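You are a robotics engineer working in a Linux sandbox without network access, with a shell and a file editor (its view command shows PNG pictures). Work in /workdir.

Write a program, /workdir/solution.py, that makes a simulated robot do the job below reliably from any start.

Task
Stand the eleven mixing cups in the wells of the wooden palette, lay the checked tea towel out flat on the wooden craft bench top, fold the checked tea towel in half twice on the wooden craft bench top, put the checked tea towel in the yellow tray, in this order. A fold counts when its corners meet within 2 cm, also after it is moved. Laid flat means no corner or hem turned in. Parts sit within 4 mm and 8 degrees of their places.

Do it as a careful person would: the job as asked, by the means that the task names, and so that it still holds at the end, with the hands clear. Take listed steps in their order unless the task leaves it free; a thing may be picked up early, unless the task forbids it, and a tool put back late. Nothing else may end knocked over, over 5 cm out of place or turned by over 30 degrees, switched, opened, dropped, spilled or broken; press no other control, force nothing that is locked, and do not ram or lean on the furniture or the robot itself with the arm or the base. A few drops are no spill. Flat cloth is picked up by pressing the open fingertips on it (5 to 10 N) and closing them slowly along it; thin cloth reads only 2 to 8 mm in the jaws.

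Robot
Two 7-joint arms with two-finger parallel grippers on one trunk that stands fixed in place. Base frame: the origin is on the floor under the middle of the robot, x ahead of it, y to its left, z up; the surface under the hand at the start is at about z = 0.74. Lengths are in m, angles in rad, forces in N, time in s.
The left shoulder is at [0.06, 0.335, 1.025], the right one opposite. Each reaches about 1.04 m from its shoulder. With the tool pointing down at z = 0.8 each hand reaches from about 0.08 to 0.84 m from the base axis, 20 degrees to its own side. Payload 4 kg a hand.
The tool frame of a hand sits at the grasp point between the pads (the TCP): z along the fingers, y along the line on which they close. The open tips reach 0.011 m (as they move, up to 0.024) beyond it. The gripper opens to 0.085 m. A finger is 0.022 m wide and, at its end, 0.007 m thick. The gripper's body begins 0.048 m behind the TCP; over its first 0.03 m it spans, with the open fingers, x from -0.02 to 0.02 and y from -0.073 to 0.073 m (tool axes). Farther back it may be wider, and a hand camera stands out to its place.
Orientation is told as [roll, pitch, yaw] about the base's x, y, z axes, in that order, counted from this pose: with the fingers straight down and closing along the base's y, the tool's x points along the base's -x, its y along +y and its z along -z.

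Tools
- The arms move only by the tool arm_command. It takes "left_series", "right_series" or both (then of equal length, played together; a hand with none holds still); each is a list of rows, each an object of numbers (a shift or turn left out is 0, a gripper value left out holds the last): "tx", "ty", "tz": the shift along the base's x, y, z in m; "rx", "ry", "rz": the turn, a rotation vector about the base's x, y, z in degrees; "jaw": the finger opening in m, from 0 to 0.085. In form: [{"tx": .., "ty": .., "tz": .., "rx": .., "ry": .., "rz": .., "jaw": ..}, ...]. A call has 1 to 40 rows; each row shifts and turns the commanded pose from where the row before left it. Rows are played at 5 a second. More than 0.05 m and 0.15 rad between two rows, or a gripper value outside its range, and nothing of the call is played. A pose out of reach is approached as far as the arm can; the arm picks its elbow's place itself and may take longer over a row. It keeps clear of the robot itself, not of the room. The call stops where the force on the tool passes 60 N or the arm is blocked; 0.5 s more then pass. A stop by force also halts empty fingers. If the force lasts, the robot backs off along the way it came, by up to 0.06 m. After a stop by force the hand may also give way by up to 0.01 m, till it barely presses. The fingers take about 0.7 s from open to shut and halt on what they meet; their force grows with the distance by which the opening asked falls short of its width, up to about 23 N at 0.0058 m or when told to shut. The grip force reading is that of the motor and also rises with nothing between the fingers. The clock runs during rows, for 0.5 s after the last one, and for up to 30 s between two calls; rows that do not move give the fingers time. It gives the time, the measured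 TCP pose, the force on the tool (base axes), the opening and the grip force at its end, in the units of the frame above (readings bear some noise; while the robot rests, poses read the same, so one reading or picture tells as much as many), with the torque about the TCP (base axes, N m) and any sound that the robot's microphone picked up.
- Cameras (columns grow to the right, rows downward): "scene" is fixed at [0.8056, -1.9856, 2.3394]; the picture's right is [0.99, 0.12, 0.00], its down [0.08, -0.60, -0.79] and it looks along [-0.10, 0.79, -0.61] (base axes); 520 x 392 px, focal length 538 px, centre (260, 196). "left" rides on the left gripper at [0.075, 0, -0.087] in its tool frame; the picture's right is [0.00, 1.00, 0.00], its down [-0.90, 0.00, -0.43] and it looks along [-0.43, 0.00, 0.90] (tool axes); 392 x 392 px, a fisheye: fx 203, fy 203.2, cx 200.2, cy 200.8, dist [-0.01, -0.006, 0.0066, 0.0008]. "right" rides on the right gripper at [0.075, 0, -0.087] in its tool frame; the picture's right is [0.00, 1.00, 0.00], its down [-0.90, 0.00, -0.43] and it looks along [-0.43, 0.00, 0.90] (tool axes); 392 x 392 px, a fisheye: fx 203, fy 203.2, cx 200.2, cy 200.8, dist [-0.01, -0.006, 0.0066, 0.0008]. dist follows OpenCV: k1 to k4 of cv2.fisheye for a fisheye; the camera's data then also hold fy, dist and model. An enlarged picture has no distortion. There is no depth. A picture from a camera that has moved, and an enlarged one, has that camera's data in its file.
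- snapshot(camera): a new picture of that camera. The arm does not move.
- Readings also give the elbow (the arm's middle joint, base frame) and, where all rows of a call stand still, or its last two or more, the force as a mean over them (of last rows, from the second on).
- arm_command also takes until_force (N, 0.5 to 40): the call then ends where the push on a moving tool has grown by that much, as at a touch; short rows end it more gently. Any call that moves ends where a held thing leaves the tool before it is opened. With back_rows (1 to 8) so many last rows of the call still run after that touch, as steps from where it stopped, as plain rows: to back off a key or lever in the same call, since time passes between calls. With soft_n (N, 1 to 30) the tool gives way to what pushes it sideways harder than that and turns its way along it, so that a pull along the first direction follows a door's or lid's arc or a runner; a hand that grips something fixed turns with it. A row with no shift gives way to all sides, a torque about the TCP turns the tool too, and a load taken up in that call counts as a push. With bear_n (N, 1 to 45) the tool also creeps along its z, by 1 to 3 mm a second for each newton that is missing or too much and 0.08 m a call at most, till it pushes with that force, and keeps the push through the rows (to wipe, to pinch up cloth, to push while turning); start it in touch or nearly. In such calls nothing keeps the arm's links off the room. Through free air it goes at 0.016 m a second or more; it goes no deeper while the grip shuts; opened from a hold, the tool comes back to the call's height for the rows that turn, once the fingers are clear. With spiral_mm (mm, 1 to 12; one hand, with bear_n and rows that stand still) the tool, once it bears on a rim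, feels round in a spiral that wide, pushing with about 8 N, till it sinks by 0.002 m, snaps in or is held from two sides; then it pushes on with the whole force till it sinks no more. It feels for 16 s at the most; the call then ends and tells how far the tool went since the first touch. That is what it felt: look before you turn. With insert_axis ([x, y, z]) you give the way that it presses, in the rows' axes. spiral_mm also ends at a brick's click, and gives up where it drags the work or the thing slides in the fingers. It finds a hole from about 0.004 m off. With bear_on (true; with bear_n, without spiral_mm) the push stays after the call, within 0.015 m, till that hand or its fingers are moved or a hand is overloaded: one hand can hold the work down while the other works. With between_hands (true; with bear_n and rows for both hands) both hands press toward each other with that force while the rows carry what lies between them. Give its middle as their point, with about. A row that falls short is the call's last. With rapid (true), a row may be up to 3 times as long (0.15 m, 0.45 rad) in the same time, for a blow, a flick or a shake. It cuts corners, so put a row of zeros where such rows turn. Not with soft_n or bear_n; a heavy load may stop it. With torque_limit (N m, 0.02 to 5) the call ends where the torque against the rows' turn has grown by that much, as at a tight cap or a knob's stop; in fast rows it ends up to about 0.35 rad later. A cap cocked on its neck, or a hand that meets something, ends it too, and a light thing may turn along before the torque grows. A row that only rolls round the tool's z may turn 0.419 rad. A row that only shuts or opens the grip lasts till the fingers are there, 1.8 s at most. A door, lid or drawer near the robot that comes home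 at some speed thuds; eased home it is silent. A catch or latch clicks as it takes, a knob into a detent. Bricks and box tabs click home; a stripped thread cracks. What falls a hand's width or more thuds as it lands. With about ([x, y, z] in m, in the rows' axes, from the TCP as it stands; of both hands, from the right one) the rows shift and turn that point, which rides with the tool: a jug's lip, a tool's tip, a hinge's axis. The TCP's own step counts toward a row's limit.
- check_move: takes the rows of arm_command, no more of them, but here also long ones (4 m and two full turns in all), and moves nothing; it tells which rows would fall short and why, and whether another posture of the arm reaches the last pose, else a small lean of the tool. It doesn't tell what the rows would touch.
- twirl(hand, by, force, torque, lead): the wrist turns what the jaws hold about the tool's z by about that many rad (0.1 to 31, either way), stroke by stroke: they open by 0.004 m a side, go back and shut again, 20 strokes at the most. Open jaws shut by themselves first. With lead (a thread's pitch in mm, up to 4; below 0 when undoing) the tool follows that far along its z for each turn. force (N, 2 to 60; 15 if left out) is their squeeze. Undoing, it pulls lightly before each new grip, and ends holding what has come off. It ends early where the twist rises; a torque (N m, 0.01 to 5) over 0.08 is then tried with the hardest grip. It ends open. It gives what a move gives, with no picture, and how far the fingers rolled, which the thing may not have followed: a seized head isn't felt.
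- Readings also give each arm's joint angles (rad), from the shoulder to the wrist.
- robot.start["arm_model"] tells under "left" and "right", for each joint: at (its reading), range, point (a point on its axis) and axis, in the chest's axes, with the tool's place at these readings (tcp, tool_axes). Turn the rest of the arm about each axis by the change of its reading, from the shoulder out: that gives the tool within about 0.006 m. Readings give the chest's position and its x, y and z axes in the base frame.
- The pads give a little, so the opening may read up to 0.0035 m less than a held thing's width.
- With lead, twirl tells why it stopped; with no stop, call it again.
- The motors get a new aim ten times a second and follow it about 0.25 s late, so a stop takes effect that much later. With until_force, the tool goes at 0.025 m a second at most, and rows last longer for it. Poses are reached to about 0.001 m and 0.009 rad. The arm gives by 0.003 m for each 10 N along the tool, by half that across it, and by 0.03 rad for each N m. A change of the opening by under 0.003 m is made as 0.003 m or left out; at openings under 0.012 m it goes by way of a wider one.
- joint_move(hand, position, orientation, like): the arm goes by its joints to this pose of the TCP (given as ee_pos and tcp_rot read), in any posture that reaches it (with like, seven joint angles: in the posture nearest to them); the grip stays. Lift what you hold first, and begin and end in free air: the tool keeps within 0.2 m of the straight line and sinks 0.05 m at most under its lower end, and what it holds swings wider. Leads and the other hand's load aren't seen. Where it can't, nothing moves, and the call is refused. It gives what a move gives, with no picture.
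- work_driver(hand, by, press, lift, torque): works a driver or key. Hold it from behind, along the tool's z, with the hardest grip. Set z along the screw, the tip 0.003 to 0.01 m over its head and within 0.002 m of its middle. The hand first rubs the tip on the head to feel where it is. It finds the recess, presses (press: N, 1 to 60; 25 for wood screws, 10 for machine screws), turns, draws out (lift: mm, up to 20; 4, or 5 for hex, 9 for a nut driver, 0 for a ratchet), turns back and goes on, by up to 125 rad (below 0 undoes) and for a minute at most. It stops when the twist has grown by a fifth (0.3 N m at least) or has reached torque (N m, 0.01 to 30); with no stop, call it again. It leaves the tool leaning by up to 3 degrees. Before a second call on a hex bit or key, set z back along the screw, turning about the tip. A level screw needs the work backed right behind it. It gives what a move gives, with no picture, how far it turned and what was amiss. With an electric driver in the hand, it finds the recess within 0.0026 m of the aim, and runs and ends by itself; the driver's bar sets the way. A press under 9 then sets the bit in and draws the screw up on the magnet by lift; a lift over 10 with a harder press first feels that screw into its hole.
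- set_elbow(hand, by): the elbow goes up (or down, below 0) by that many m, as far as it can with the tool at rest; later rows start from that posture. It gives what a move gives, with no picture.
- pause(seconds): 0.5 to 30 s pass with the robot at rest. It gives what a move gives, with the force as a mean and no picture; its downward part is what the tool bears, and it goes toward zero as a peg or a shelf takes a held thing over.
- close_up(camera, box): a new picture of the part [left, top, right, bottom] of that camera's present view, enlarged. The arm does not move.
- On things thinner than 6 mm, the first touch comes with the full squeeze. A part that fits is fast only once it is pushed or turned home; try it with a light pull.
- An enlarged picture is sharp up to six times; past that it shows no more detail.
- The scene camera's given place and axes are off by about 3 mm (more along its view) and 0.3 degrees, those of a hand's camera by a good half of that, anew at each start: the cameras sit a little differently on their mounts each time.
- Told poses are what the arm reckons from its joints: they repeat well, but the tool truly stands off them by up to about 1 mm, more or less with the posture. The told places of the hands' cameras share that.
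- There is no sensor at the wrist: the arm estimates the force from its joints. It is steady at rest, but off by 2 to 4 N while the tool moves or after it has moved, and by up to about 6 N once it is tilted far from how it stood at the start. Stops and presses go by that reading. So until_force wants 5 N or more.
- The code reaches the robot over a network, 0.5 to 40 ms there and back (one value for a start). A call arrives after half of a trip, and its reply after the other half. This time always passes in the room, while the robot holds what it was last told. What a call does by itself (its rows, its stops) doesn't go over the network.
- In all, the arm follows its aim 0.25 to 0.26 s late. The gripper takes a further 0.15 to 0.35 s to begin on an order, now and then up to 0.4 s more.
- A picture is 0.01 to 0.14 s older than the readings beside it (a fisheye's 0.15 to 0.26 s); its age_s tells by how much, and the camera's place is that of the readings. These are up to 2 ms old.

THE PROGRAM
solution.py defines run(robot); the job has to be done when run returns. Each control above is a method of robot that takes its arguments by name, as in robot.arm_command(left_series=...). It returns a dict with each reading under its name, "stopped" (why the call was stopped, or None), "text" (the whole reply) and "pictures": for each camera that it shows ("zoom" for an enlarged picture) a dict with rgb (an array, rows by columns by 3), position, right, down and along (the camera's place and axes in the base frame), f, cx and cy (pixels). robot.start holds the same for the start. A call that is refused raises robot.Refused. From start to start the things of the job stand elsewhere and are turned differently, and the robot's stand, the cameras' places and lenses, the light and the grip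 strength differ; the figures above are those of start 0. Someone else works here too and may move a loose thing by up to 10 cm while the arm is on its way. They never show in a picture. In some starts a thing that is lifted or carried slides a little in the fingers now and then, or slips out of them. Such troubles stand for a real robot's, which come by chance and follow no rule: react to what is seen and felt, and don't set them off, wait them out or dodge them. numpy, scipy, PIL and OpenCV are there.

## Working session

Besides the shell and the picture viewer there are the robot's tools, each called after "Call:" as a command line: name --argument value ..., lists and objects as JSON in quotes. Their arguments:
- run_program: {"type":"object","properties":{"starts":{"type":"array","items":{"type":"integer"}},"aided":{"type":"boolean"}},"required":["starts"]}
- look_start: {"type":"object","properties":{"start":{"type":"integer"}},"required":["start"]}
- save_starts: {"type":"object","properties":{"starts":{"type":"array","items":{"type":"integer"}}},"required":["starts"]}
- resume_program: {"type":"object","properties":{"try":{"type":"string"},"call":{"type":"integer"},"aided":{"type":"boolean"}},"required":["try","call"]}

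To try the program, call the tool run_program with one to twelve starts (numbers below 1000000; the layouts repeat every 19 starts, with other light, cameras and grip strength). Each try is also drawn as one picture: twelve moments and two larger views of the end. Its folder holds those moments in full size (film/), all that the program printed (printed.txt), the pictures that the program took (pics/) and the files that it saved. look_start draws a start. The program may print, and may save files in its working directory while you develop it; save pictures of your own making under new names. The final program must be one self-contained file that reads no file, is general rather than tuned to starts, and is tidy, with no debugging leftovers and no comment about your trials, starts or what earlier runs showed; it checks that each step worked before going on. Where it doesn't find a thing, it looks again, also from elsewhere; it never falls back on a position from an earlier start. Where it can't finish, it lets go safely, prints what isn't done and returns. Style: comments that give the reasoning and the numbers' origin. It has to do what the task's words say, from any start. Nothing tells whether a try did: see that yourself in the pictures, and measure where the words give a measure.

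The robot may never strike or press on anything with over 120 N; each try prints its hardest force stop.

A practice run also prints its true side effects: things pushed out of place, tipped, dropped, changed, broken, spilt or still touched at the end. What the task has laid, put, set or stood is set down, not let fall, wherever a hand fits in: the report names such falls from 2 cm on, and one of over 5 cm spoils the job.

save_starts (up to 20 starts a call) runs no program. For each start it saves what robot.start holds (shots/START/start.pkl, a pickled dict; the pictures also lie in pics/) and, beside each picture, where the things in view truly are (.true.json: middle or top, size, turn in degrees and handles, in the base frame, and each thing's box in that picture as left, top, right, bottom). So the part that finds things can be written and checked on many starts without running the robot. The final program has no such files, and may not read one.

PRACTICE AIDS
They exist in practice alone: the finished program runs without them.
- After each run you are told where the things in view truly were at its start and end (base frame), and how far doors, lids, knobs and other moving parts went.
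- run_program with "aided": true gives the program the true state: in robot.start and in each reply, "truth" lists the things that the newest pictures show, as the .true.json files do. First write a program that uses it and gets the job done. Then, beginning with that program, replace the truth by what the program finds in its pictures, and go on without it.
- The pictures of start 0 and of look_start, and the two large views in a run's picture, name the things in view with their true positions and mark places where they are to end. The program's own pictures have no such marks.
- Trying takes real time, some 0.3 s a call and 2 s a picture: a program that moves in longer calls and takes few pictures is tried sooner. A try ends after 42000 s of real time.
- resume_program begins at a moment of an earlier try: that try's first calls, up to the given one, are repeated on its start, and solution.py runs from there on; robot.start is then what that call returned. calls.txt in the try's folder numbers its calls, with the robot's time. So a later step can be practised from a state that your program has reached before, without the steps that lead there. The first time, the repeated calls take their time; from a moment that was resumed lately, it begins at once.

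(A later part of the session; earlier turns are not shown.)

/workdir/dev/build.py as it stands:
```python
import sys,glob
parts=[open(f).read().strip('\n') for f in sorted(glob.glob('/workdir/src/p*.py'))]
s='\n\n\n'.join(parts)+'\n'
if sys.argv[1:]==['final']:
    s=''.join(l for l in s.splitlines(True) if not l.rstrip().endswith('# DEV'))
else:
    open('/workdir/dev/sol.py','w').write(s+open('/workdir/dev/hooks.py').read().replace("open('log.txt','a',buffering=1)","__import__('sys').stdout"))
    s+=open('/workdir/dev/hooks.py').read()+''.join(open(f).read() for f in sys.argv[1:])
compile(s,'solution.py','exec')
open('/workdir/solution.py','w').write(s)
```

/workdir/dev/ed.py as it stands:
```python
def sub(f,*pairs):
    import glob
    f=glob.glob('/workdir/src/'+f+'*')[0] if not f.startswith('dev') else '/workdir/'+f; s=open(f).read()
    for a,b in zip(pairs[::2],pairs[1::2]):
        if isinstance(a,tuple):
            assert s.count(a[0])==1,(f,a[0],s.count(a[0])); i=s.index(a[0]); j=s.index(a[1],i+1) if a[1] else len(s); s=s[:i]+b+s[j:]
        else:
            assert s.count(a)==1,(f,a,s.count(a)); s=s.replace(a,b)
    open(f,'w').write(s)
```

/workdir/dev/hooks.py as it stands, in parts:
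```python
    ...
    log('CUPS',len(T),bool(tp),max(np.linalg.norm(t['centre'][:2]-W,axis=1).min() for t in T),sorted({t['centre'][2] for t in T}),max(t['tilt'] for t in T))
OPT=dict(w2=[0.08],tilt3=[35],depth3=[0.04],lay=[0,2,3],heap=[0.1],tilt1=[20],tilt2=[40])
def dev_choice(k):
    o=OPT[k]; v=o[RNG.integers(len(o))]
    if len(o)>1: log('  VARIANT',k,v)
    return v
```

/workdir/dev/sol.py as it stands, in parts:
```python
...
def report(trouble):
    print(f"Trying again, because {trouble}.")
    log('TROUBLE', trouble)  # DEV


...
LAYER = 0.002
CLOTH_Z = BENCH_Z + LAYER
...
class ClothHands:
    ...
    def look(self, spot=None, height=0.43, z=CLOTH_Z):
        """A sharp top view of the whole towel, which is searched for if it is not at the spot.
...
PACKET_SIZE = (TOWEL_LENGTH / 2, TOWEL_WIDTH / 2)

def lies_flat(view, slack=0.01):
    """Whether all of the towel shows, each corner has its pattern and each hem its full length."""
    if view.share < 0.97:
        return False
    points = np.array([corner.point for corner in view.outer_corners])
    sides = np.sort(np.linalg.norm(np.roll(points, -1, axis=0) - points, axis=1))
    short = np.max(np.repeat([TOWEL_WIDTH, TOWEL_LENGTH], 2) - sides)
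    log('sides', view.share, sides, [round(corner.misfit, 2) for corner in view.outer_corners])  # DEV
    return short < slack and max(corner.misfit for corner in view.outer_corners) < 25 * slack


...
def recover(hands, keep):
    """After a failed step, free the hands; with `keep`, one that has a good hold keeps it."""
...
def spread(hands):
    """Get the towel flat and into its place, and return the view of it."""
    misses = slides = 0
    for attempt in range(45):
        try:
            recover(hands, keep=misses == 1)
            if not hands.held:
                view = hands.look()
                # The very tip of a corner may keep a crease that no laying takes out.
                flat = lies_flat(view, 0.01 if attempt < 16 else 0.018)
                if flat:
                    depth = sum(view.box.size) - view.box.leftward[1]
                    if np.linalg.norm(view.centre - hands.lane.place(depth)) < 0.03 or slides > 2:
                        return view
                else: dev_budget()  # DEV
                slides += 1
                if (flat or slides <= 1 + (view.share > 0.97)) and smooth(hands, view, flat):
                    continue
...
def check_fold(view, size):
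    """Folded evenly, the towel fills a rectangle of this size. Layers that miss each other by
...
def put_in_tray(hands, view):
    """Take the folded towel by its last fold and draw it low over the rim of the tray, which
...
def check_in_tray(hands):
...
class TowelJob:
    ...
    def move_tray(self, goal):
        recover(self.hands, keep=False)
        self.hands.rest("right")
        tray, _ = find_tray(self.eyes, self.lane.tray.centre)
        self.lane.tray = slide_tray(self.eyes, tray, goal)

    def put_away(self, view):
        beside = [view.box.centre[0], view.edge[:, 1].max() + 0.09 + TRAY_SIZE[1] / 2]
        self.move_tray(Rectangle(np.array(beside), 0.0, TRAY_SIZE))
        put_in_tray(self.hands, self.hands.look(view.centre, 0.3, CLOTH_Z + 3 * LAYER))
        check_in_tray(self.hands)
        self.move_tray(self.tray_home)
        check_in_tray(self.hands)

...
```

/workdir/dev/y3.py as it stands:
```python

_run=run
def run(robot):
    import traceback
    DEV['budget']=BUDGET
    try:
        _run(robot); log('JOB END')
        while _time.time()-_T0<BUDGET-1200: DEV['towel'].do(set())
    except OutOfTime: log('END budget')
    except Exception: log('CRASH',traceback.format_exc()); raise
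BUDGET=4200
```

```bash
cd /workdir; cat src/p5*; cat dev/mock.py
```

```text
# ----------------------------------------------------------------------------------------
# Standing the cups in the wells, with the right hand
# ----------------------------------------------------------------------------------------

CUP_OPENING = 0.048    # 7 mm to spare on either side of the rim
CUP_SQUEEZE = 0.02     # well under the cup's width, so that empty jaws read differently
CUP_RELEASE = 0.041    # no wider, for the neighbouring rims are only 18 mm away
# The pads close about a point 5 mm from the cup's centre towards its mouth, and the tips
# reach 7 mm past it. That keeps them 3 mm or more off the palette and the board.
GRIP_ON_AXIS = 0.005
GRIP_IN_TOOL = (0.0, 0.0, tip_length(2 * RIM_RADIUS) - 0.007)
LEAN_RANGE = -30, 60   # beyond these the camera or the gripper's body would touch the board


@dataclass
class CupGrip:
    cup: Cup
    heading: float
    lean: float
    righted: float = 0.0  # by how much its tilt is to be lessened

    @property
    def pose(self):
        return tool_pose(self.cup.centre + GRIP_ON_AXIS * self.cup.axis, self.heading, self.lean,
                         offset=GRIP_IN_TOOL)

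    @property
    def mouth_sign(self):
        """1 if the mouth points to the camera's side of the hand, else -1."""
        return 1 if abs(wrap(self.cup.towards - self.heading)) < 90 else -1

    def moved(self, xy, support_z, heading):
        """The same hold with the cup righted and resting somewhere else."""
        cup = Cup.resting(xy, support_z, self.cup.tilt - self.righted,
                          self.cup.towards + heading - self.heading)
        return CupGrip(cup, heading, self.lean + self.mouth_sign * self.righted)


def plan_grip(cup, others, palette):
    """The best way to take a cup. One that does not stand is taken across its axis, so that
    leaning the hand rights it; the last 25 degrees it tips upright by itself."""
    standing = cup.tilt == 0
    middle = azimuth("right", cup.centre)
    headings = range(-90, 91, 15) if standing else wrap(cup.towards + np.array([0, 180]), middle)
    options = []
    for heading, lean in itertools.product(headings, range(LEAN_RANGE[0], 35, 5)):
        grip = CupGrip(cup, heading, lean)
        if abs(heading - middle) > 160 or not in_reach("right", grip.pose):
            continue
        swing = LEAN_RANGE[1] - lean if grip.mouth_sign > 0 else lean - LEAN_RANGE[0]
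        # If it cannot be righted in one go, it is laid on its side on the board.
        grip.righted = min(swing, cup.tilt if cup.tilt - swing < 25 else max(cup.tilt - 90, 0))
        # The backs of the open fingers, which are up to 11 mm thick at the height of a rim.
        backs = np.array([(x, y) for x in (-0.011, 0, 0.011) for y in (-0.035, 0.035)])
        backs = cup.centre[:2] + backs @ [direction(heading), direction(heading + 90)]
        gaps = [np.linalg.norm(backs - other.centre[:2], axis=1).min() - RIM_RADIUS
                for other in others]
        if palette.outside(cup.centre) > 0:
            gaps.append(palette.outside(backs).min())
        crowding = max(0.0, 0.006 - min(gaps, default=1.0))
        cost = (cup.tilt - grip.righted + lean ** 2 / 40 + 0.02 * abs(heading) + 4000 * crowding)
        options.append((cost, grip))
    if not options:
        raise Trouble("a cup is out of reach")
    return min(options, key=lambda option: option[0])[1]


def distance_to_way(points, start, end):
    along = unit(end - start)
    offsets = np.reshape(points, (-1, 2)) - start
    passed = np.clip(offsets @ along, 0, np.linalg.norm(end - start))
    return np.linalg.norm(offsets - np.outer(passed, along), axis=1)


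class CupJob:
    def __init__(self, eyes):
        self.eyes, self.arms = eyes, eyes.arms
        self.board, view = find_board(eyes)
        self.edge_x = near_edge(view)
        self.palette = calibrate(eyes, palette_on(self.board, view))
        self.cups = []  # all that are known and not in the hand

    def from_well(self, xy):
        return np.linalg.norm(well_centres(self.palette) - xy[:2], axis=1).min()

    def support_z(self, xy):
        if self.palette.outside(xy) < 0:
            return WELL_FLOOR_Z if self.from_well(xy) < WELL_RADIUS else PALETTE_Z
        return BOARD_Z if self.board.outside(xy) < 0 else BENCH_Z

    def is_seated(self, cup):
        """A cup that has entered its well cannot jam; one that has not leans on the edge."""
        return (cup.tilt == 0 and self.from_well(cup.centre) < 0.0035
                and abs(cup.centre[2] - CUP_HEIGHT / 2 - WELL_FLOOR_Z) < 0.003)

    def look_at(self, xy):
        """The cup at a point, or None. Its apparent size tells its distance only within 3 %, so
        an upright one is put on its support, along the line of sight to its rim."""
        near = at_height(xy, self.support_z(xy) + CUP_HEIGHT / 2)
        picture = self.eyes.close_up("right", xy - 0.04, xy + 0.04, near[2])
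        dump('cup', pictures=[picture], guess=near)  # DEV
        cup = CupPicture(picture, near).cup_near(xy, self.support_z(xy))
        if cup is None:
            return None
        eye, rim = picture["position"], cup.centre + CUP_HEIGHT / 2 * cup.axis
        support_z = self.support_z(cup.centre)
        # Seen from right above, the wall is hidden, and the tilt is known only within 12 degrees.
        upright = cup.tilt < (7 if unit(eye - rim)[2] < 0.95 else 15)
        if upright and abs(rim[2] - CUP_HEIGHT - support_z) < 0.03 * (eye[2] - rim[2]):
            return Cup.resting(along_ray(eye, rim, support_z + CUP_HEIGHT), support_z)
        return Cup(cup.centre) if upright else cup

    def survey(self):
        """Find all the cups, if need be from several places round the board."""
        board, view = find_board(self.eyes, self.board.centre)
        if np.abs(board.corners - self.board.corners).max() > 0.008:  # somebody has moved it
            self.board = board
            self.palette, _ = fit_wells(self.eyes, palette_on(board, view), 0)
        self.cups = []
        for offset in ((-0.05, 0), (0, 0.18), (-0.18, 0.1), (-0.1, -0.18), (0.15, -0.1), (0.1, 0.35)):
            spot = board.centre + offset
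            self.arms.move({"right": viewing_pose("right", spot, 0.38, -90)}, rapid=True)
            view = TopView([self.eyes.snapshot("right")], spot - 0.35, spot + 0.35, BENCH_Z, 0.0015)
            dump('survey', pictures=[self.eyes.last['right'][0]], edge_x=self.edge_x)  # DEV
            for xy in grey_spots(view, self.edge_x):
                if board.outside(xy) < 0.08 + np.linalg.norm(offset) and self.room_at(xy) > 0.02:
                    cup = self.look_at(xy)
                    if cup and self.room_at(cup.centre) > 0.02:
                        self.cups.append(cup)
            if len(self.cups) >= len(WELLS):
                break
        log('survey', len(self.cups), sum(map(self.is_seated, self.cups)))  # DEV

    def room_at(self, xy):
        """The distance to the nearest cup's centre."""
        return min((np.linalg.norm(cup.centre[:2] - xy[:2]) for cup in self.cups), default=1.0)

    def holds_cup(self):
        return 0.024 < self.arms.opening("right") < 0.039

    def check_hold(self):
        if not self.holds_cup():
            raise Slipped("the hand holds no cup")

    def take(self, cup):
        """Look from just above the grip until the cup is seen where the hand aims; take it."""
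        self.cups = [other for other in self.cups if other is not cup]
        grip = plan_grip(cup, self.cups, self.palette)
        for _ in range(4):
            aimed = grip.pose
            self.arms.move({"right": shifted(aimed, z=0.055)}, jaw=0.06, rapid=True)
            cup = self.look_at(cup.centre[:2])
            if cup is None:
                raise Trouble("a cup is no longer where it was seen")
            grip = plan_grip(cup, self.cups, self.palette)
            if np.all(np.abs(grip.pose - aimed) < [0.006, 0.006, 0.006, 16, 6, 6]):
                break
        log('take', grip); dev_true_cup(cup)  # DEV
        self.arms.move({"right": shifted(grip.pose, z=0.035)}, jaw=CUP_OPENING)
        if not self.arms.move({"right": grip.pose}, until_force=10):
            raise Trouble("a finger met something on its way down to a cup")
        self.arms.set_jaws(["right"], 0.036, CUP_SQUEEZE)
        log('  holds', self.arms.opening('right'))  # DEV
        self.check_hold()
        return grip

    def carry(self, grip, goal):
        """Bring the held cup to just above its goal, as low as the things on the way allow, so
        that it has not far to fall if it slips."""
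        near = distance_to_way([cup.centre[:2] for cup in self.cups],
                               grip.cup.centre[:2], goal.cup.centre[:2]) < 0.048
        tops = [cup.centre[2] + cup.height_above_support
                for cup in itertools.compress(self.cups, near)]
        height = max([PALETTE_Z, *tops]) + CUP_HEIGHT / 2 + (0.016 if grip.cup.tilt else 0.008)
        height = max(height, grip.cup.centre[2] + 0.014)
        up, over = (shifted(hold.pose, z=height - hold.cup.centre[2]) for hold in (grip, goal))
        self.arms.move({"right": up}, step=0.02)
        self.arms.move({"right": over}, step=0.03)
        self.check_hold()

    def let_go(self):
        self.arms.set_jaws(["right"], CUP_RELEASE)
        self.arms.shift(["right"], z=0.05, step=0.02)

    def stand_in_well(self, grip, well):
        goal = grip.moved(well, WELL_FLOOR_Z, 0.0)
        self.carry(grip, goal)
        self.arms.move({"right": goal.pose}, step=0.004, until_force=6)
        log('  inserted', self.arms.pose('right') - goal.pose, self.arms.force('right'))  # DEV
        if self.arms.pose("right")[2] > goal.pose[2] + 0.003:  # it bears on the well's edge
            self.arms.set_jaws(["right"], CUP_SQUEEZE, CUP_SQUEEZE, bear_n=6, spiral_mm=5)
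            log('  spiral', self.arms.readings['text'][-300:], self.arms.pose('right') - goal.pose)  # DEV
        self.let_go()
        cup = self.look_at(well)
        if not (cup and self.is_seated(cup)):
            raise Trouble("a cup did not go into its well")
        log('  seated', cup.centre[:2] - well); dev_true_cup(cup)  # DEV
        self.cups.append(cup)

    def set_on_board(self, grip):
        """At the spot with the most room around it."""
        steps = np.linspace(-0.5, 0.5, 25)
        spots = np.array(list(itertools.product(steps, steps))) * BOARD_SIZE
        spots = self.board.centre + spots @ self.board.axes
        room = [-self.board.outside(spots), self.palette.outside(spots),
                [self.room_at(spot) - RIM_RADIUS for spot in spots]]
        goal = grip.moved(spots[np.argmax(np.min(room, axis=0))], BOARD_Z, -90.0)
        self.carry(grip, goal)
        self.arms.move({"right": goal.pose}, step=0.004, until_force=6)
        log('  set down', goal, self.arms.pose('right') - goal.pose, self.arms.force('right'))  # DEV
        self.let_go()
        self.cups.append(goal.cup if goal.cup.tilt > 45 else Cup(goal.cup.centre))

    def free_hand(self):
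        """After a failed step: a cup that is still held is set down where it is."""
        if self.holds_cup():
            depth = self.arms.pose("right")[2] - BENCH_Z - CUP_HEIGHT
            self.arms.shift(["right"], z=-depth, step=0.005, until_force=8)
            self.arms.set_jaws(["right"], CUP_RELEASE)
        if self.arms.pose("right")[2] < BENCH_Z + 0.12:
            self.arms.shift(["right"], z=0.06, step=0.02)

    def fill_wells(self):
        """The far wells first and the nearest cups first, so that the way stays clear. Cups that
        have fallen over come last, when there is room to right them on the board."""
        for _ in range(3 * len(WELLS)):
            loose = [cup for cup in self.cups if not self.is_seated(cup)]
            if not loose:
                return
            grip = self.take(min(loose, key=lambda cup: self.palette.outside(cup.centre)
                                 + (self.board.outside(cup.centre) > 0)))
            free = [well for well in well_centres(self.palette) if self.room_at(well) > 0.045]
            if grip.cup.tilt == 0 and free:
                self.stand_in_well(grip, max(free, key=lambda well: well[0] - 0.1 * well[1]))
            else:
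                self.set_on_board(grip)

    def do(self):
        for _ in range(15):
            try:
                self.free_hand()
                self.survey()
                if sum(map(self.is_seated, self.cups)) == len(WELLS):
                    return
                self.fill_wells()
            except Trouble as trouble:
                report(trouble)
        self.free_hand()
        raise Trouble(f"only {sum(map(self.is_seated, self.cups))} cups are seen in their wells")
# smoke test: python3 dev/mock.py START [flat|heap]  (runs /workdir/solution.py on a crude kinematic mock)
import sys,os,pickle,numpy as np,cv2,shutil
from scipy.spatial.transform import Rotation as Rot
sys.path[:0]=['/workdir','/workdir/dev']; import kin,json
S=int(sys.argv[1]); MODE=sys.argv[2] if len(sys.argv)>2 else 'heap'
d=f'/tmp/mock_start{S}'; shutil.rmtree(d,ignore_errors=True); os.makedirs(d); os.chdir(d)
import solution as so
T=kin.layout(S%19); B=np.array(T['cup board']['centre'][:2]); R0=np.diag([-1.,1,-1])
class Robot:
    class Refused(Exception): pass
    def __init__(s):
        s.start=pickle.load(open(f'/workdir/shots/{S%19}/start.pkl','rb')); s.t=0; s.lays=0
        s.p={h:np.array(s.start[h+'_ee_pos']) for h in so.HANDS}; s.R={h:R0.copy() for h in so.HANDS}; s.w={h:0.085 for h in so.HANDS}; s.held={h:None for h in so.HANDS}
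        s.tray=so.Rectangle(np.array(T['towel tray']['top'][:2]),T['towel tray']['yaw']+90,(0.27,0.22))
        s.cups=[dict(t,centre=np.array(t['centre'])) for t in json.load(open(f'/workdir/shots/{S%19}/pics/000_scene.true.json'))['things'] if 'mixing' in t['name']]
        s.stage=0
    def towel(s):
        m=np.array([max(B[0]-0.16,0.38)+0.1434,B[1]+0.39]); L,W=0.3904,0.2928; q=np.array([max(B[0]-0.19,0.35)+L/4,max(B[1]+0.316,-0.04)])
        return [so.Rectangle(m-[0,0.15],40,(0.16,0.13)),so.Rectangle(m,40,(0.25,0.2)),so.Rectangle(m,0,(L,W)),so.Rectangle(m,92,(L,W)),so.Rectangle(q,92,(W,L/2)),so.Rectangle(q-[0,0.03],2,(L/2,W/2)),so.Rectangle(s.tray.centre,s.tray.angle,(L/2,W/2))][min(s.stage,6)]
    def truth(s): return [dict(c,centre=c['centre'].tolist()) for c in s.cups]+[dict(name='wooden palette',centre=[B[0]+0.09,B[1],0.758],yaw=-90),dict(name='tea towel',own_corners=so.at_height(s.towel().corners,0.741).round(3).tolist(),lies_open=1,top_z=0.74)]
    def read(s):
        r=dict(t=s.t,stopped=None,text='',pictures={})
        for h in so.HANDS: r.update({h+'_ee_pos':s.p[h].tolist(),h+'_tcp_rot':Rot.from_matrix(s.R[h]@R0.T).as_euler('xyz').tolist(),h+'_gripper_width':s.w[h],h+'_wrist_force':[0,0,0],h+'_joint angles':[0]*7,h+'_elbow':(so.SHOULDER[h]+so.elbow_offset(s.p[h]-0.31*s.R[h][:,2]-so.SHOULDER[h])).tolist()})
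        return r
    def pause(s,seconds): assert 0.5<=seconds<=30; s.t+=seconds; return s.read()
    def check_move(s,**k): json.dumps(k); return dict(stopped=None)
    def joint_move(s,hand,position,orientation,like=None): s.p[hand]=np.array(position); s.R[hand]=Rot.from_euler('xyz',orientation).as_matrix()@R0; s.t+=7; return s.read()
    def arm_command(s,**k):
        json.dumps(k); m=3 if k.get('rapid') else 1; n={len(v) for q,v in k.items() if 'series' in q}; assert len(n)==1 and 1<=max(n)<=40; s.t+=0.5+0.2*max(n); rel=False
        for h in so.HANDS:
            for r in k.get(h+'_series',[]):
                dp=np.array([r.get(q,0) for q in('tx','ty','tz')]); dr=np.radians([r.get(q,0) for q in('rx','ry','rz')])
                assert np.linalg.norm(dp)<=0.05*m and np.linalg.norm(dr)<=0.15*m,r
                s.p[h]=s.p[h]+dp; s.R[h]=Rot.from_rotvec(dr).as_matrix()@s.R[h]; g=s.p[h]+s.R[h][:,2]*0.016
                if s.held[h]=='tray': s.tray.angle+=np.degrees(dr[2]); s.tray.centre=g[:2]+0.108*s.tray.leftward[0]
                elif isinstance(s.held[h],dict): s.held[h]['centre']=g-[0,0,0.005]
                if 'jaw' in r:
                    assert 0<=r['jaw']<=0.085
                    c=min(s.cups,key=lambda c:np.linalg.norm(c['centre']-g))
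                    if s.held[h] is None:
                        s.w[h]=r['jaw']
                        if r['jaw']<0.033 and np.linalg.norm(c['centre']-g)<0.012: s.held[h]=c; s.w[h]=0.033
                        elif r['jaw']<0.002 and g[2]<0.77: s.held[h]='tray' if abs(s.tray.outside(g))<0.01 else 'cloth'; s.w[h]=0.003
                    elif r['jaw']>s.w[h]:
                        if isinstance(s.held[h],dict): s.held[h]['tilt']=0
                        s.stage=max(s.stage,3*(MODE=='flat' and s.held[h]=='tray')); rel|=s.held[h]=='cloth'; s.held[h]=None; s.w[h]=r['jaw']
        s.stage+=rel
        return s.read()
    def render(s,h,xy,**cam):
        A=s.R[h]@np.array([[0,1,0],[-0.903,0,-0.43],[-0.43,0,0.903]]).T; e=s.p[h]+s.R[h]@[0.075,0,-0.087]; D=xy@A.T
        at=lambda z: e[:2]+D[...,:2]*((z-e[2])/np.minimum(D[...,2],-1e-6))[...,None]
        im=np.zeros(D.shape)+[60,58,62]; P=at(0.74); im[(P[...,0]>B[0]-0.21)&(P[...,1]<B[1]+1.02)]=[190,170,140]
        im[so.Rectangle(B,0,(0.35,0.27)).outside(at(0.751))<0]=[70,92,84]; im[s.tray.outside(at(0.764))<0]=[200,160,30]
        tw=s.towel(); P=at(0.742); U=(P-tw.corners[0])@tw.axes.T; m=tw.outside(P)<0; im[m]=np.array([[185,180,170],[175,144,136],[140,60,57]])[((U%0.0488)<0.0145).sum(-1)][m]
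        pal=so.Rectangle(B+[0.09,0],90,(0.21,0.148)); P=at(0.765); im[pal.outside(P)<0]=[205,170,130]
        for w in so.well_centres(pal): im[np.linalg.norm(P-w,axis=-1)<0.017]=[150,120,88]
        for c in s.cups:
            for hh in np.linspace(0,0.026,9): im[np.linalg.norm(at(c['centre'][2]-0.013+hh)-c['centre'][:2],axis=-1)<0.015+hh/13]=[120,125,118]
            if c['centre'][2]+0.03<e[2]: r=np.linalg.norm(at(c['centre'][2]+0.013)-c['centre'][:2],axis=-1); im[r<0.017]=[205,200,192]; im[r<0.0147]=[140,136,130]
        im=cv2.GaussianBlur(im,(0,0),0.7)+np.random.normal(0,1,im.shape)
        return dict(cam,rgb=np.uint8(im),position=e,right=A[:,0],down=A[:,1],along=A[:,2])
    def snapshot(s,camera):
        u,v=np.meshgrid((np.arange(392)-200)/203,(np.arange(392)-200)/203); r=np.hypot(u,v)+1e-9
        return dict(stopped=None,truth=s.truth(),pictures={camera:s.render(camera,np.dstack([u/r*np.sin(r),v/r*np.sin(r),np.cos(r)]),f=203,fy=203,cx=200,cy=200,dist=[0,0,0,0],model='fisheye')})
    def close_up(s,camera,box):
        camera=camera.replace('scene','left'); json.dumps(box); q=(np.array([[box[i],box[j]] for i in(0,2) for j in(1,3)])-200)/203; r=np.linalg.norm(q,axis=1)[:,None]; q=q/r*np.tan(np.minimum(r,1.2))
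        f=392/np.ptp(q,axis=0).max(); cx,cy=196-f*(q.max(0)+q.min(0))/2; u,v=np.meshgrid((np.arange(392)-cx)/f,(np.arange(392)-cy)/f)
        return dict(stopped=None,truth=s.truth(),pictures={'zoom':s.render(camera,np.dstack([u,v,u*0+1]),f=f,cx=cx,cy=cy)})
r=Robot(); so.run(r); print('mock time',r.t); os.system(f'cut -c1-170 log.txt | tail -n {os.environ.get("N",25)}')
```

```bash
cd /workdir; cat > /tmp/e.py <<'EOF'
import sys; sys.path.insert(0,'/workdir/dev')
from ed import sub
sub('p8',
 'def lies_flat(view, slack=0.01):','def lies_flat(view, misfit):',
 'return short < slack and max(corner.misfit for corner in view.outer_corners) < 25 * slack',
 'return short < misfit / 20 and max(corner.misfit for corner in view.outer_corners) < misfit',
 'flat = lies_flat(view, 0.01 if attempt < 16 else 0.018)','flat = lies_flat(view, np.interp(attempt, [8, 16, 30], [0.18, 0.22, 0.35]))',
)
sub('p9',
 ('        put_in_tray(self.hands, self.hands.look(','        check_in_tray(self.hands)\n        self.move_tray(self.tray_home)'),
 '''        for _ in range(3):
            view = self.hands.look(view.centre, 0.3, CLOTH_Z + 3 * LAYER)
            check_fold(view, PACKET_SIZE)
            try:
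                put_in_tray(self.hands, view)
                break
            except Slipped as trouble:
                report(trouble)
                recover(self.hands, keep=False)
''')
sub('dev/hooks.py',("OPT=dict(","def dev_choice"),"OPT=dict(w2=[0.07,0.08],tilt3=[35],depth3=[0.03,0.04],lay=[0,2,3],heap=[0.1],tilt1=[20],tilt2=[10,25])\n")
EOF
python3 /tmp/e.py; sed -i 's/^BUDGET=.*/BUDGET=1000/' dev/y3.py; python3 dev/build.py dev/y3.py; for s in 0 8; do N=28 timeout 500 python3 dev/mock.py $s > /tmp/m$s.txt 2>&1 & done; wait; cut -c1-150 /tmp/m0.txt | grep -v TRUE | tail -32; grep -v "^\[" /tmp/m8.txt
```

```text
[405 380s 145r]   tips [array([0.5296, 0.2872, 0.759 ]), array([0.4005, 0.2828, 0.7608])] [0.003, 0.003]
[414 387s 151r] look [([0.561, 0.302], 0, 0.07), ([0.374, 0.302], 1, 0.09), ([0.561, 0.162], 1, 0.09), ([0.374, 0.162], 2, 0.11)] hems [4.0, 3.0, 3.0,
[414 387s 151r] in tray by -0.041
[414 387s 151r] RESULT [146. 195. 244.] share 0.227 body [-7. -8.] box [-8. -9.]
[418 391s 152r] yellow tray Rectangle(centre=array([0.4676, 0.2318]), angle=0.0, size=(0.27149993896484376, 0.22199996948242187))
[421 393s 153r] follow tray [ 0.001   0.     -0.0484]
[430 401s 154r] yellow tray Rectangle(centre=array([0.608 , 0.2607]), angle=5.117314338684082, size=(0.2723578186035156, 0.222007080078125))
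[437 404s 160r] look [([0.695, 0.339], 0, 0.07), ([0.707, 0.199], 1, 0.09), ([0.508, 0.322], 1, 0.09), ([0.521, 0.182], 2, 0.11)] hems [3.0, 4.0, 4.0,
[437 404s 160r] in tray by -0.04
[437 404s 160r] RESULT [146. 196. 244.] share 0.228 body [-7. -9.] box [-7. -8.]
[441 409s 161r] green board Rectangle(centre=array([ 0.5595, -0.33  ]), angle=0.0, size=(0.348, 0.267))
[445 412s 164r]     fit [ 0.606 -0.412] Cup(centre=array([ 0.6018, -0.4077,  0.7703]), tilt=0.13538313348679926, towards=109.72337373677684) 1.53
[446 412s 165r]     fit [ 0.606 -0.357] Cup(centre=array([ 0.6023, -0.3561,  0.7685]), tilt=0.23644693398230407, towards=125.59271629067) 1.55
[447 412s 166r]     fit [ 0.606 -0.302] Cup(centre=array([ 0.6023, -0.3039,  0.7685]), tilt=0.2987150355609082, towards=-155.73848912460892) 1.56
[448 412s 167r]     fit [ 0.606 -0.249] Cup(centre=array([ 0.6023, -0.2518,  0.7685]), tilt=0.10757142801831861, towards=-73.23981502633764) 1.56
[449 412s 168r]     fit [ 0.658 -0.385] Cup(centre=array([ 0.6501, -0.382 ,  0.7691]), tilt=0.2660885256466003, towards=21.600878655430968) 1.53
[450 412s 169r]     fit [ 0.657 -0.33 ] Cup(centre=array([ 0.6505, -0.33  ,  0.7681]), tilt=0.1974656501150946, towards=26.41666942729243) 1.55
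[451 412s 170r]     fit [ 0.657 -0.276] Cup(centre=array([ 0.6503, -0.2779,  0.7685]), tilt=0.2564303408021935, towards=8.873787132966982) 1.56
[452 412s 171r]     fit [ 0.707 -0.412] Cup(centre=array([ 0.6977, -0.4078,  0.7697]), tilt=0.6363630898057162, towards=-14.80910118281382) 1.53
[453 412s 173r]     fit [ 0.707 -0.357] Cup(centre=array([ 0.6983, -0.356 ,  0.7685]), tilt=0.5953219523867535, towards=-13.234187399048071) 1.55
[454 412s 174r]     fit [ 0.706 -0.304] Cup(centre=array([ 0.6985, -0.3039,  0.7682]), tilt=0.6076624850244846, towards=11.532848723442816) 1.56
[455 412s 175r]     fit [ 0.707 -0.248] Cup(centre=array([ 0.6985, -0.2518,  0.7682]), tilt=0.6437923854336861, towards=13.311746030478883) 1.56
[455 412s 175r] survey 11 11
[456 412s 176r] CUPS 11 True 0.0 [0.7690832691319599] 0
[456 412s 176r] JOB END
Done: stand the cups in the wells.
Done: lay the towel out flat.
Done: fold the towel twice.
Done: put the towel in the tray.
mock time 412.39999999999964
Done: stand the cups in the wells.
Done: lay the towel out flat.
Done: fold the towel twice.
Done: put the towel in the tray.
mock time 407.59999999999957
```

```bash
cd /workdir; sed -i 's/^BUDGET=.*/BUDGET=4500/' dev/y3.py; python3 dev/build.py dev/y3.py
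```

```text
(no output)
```

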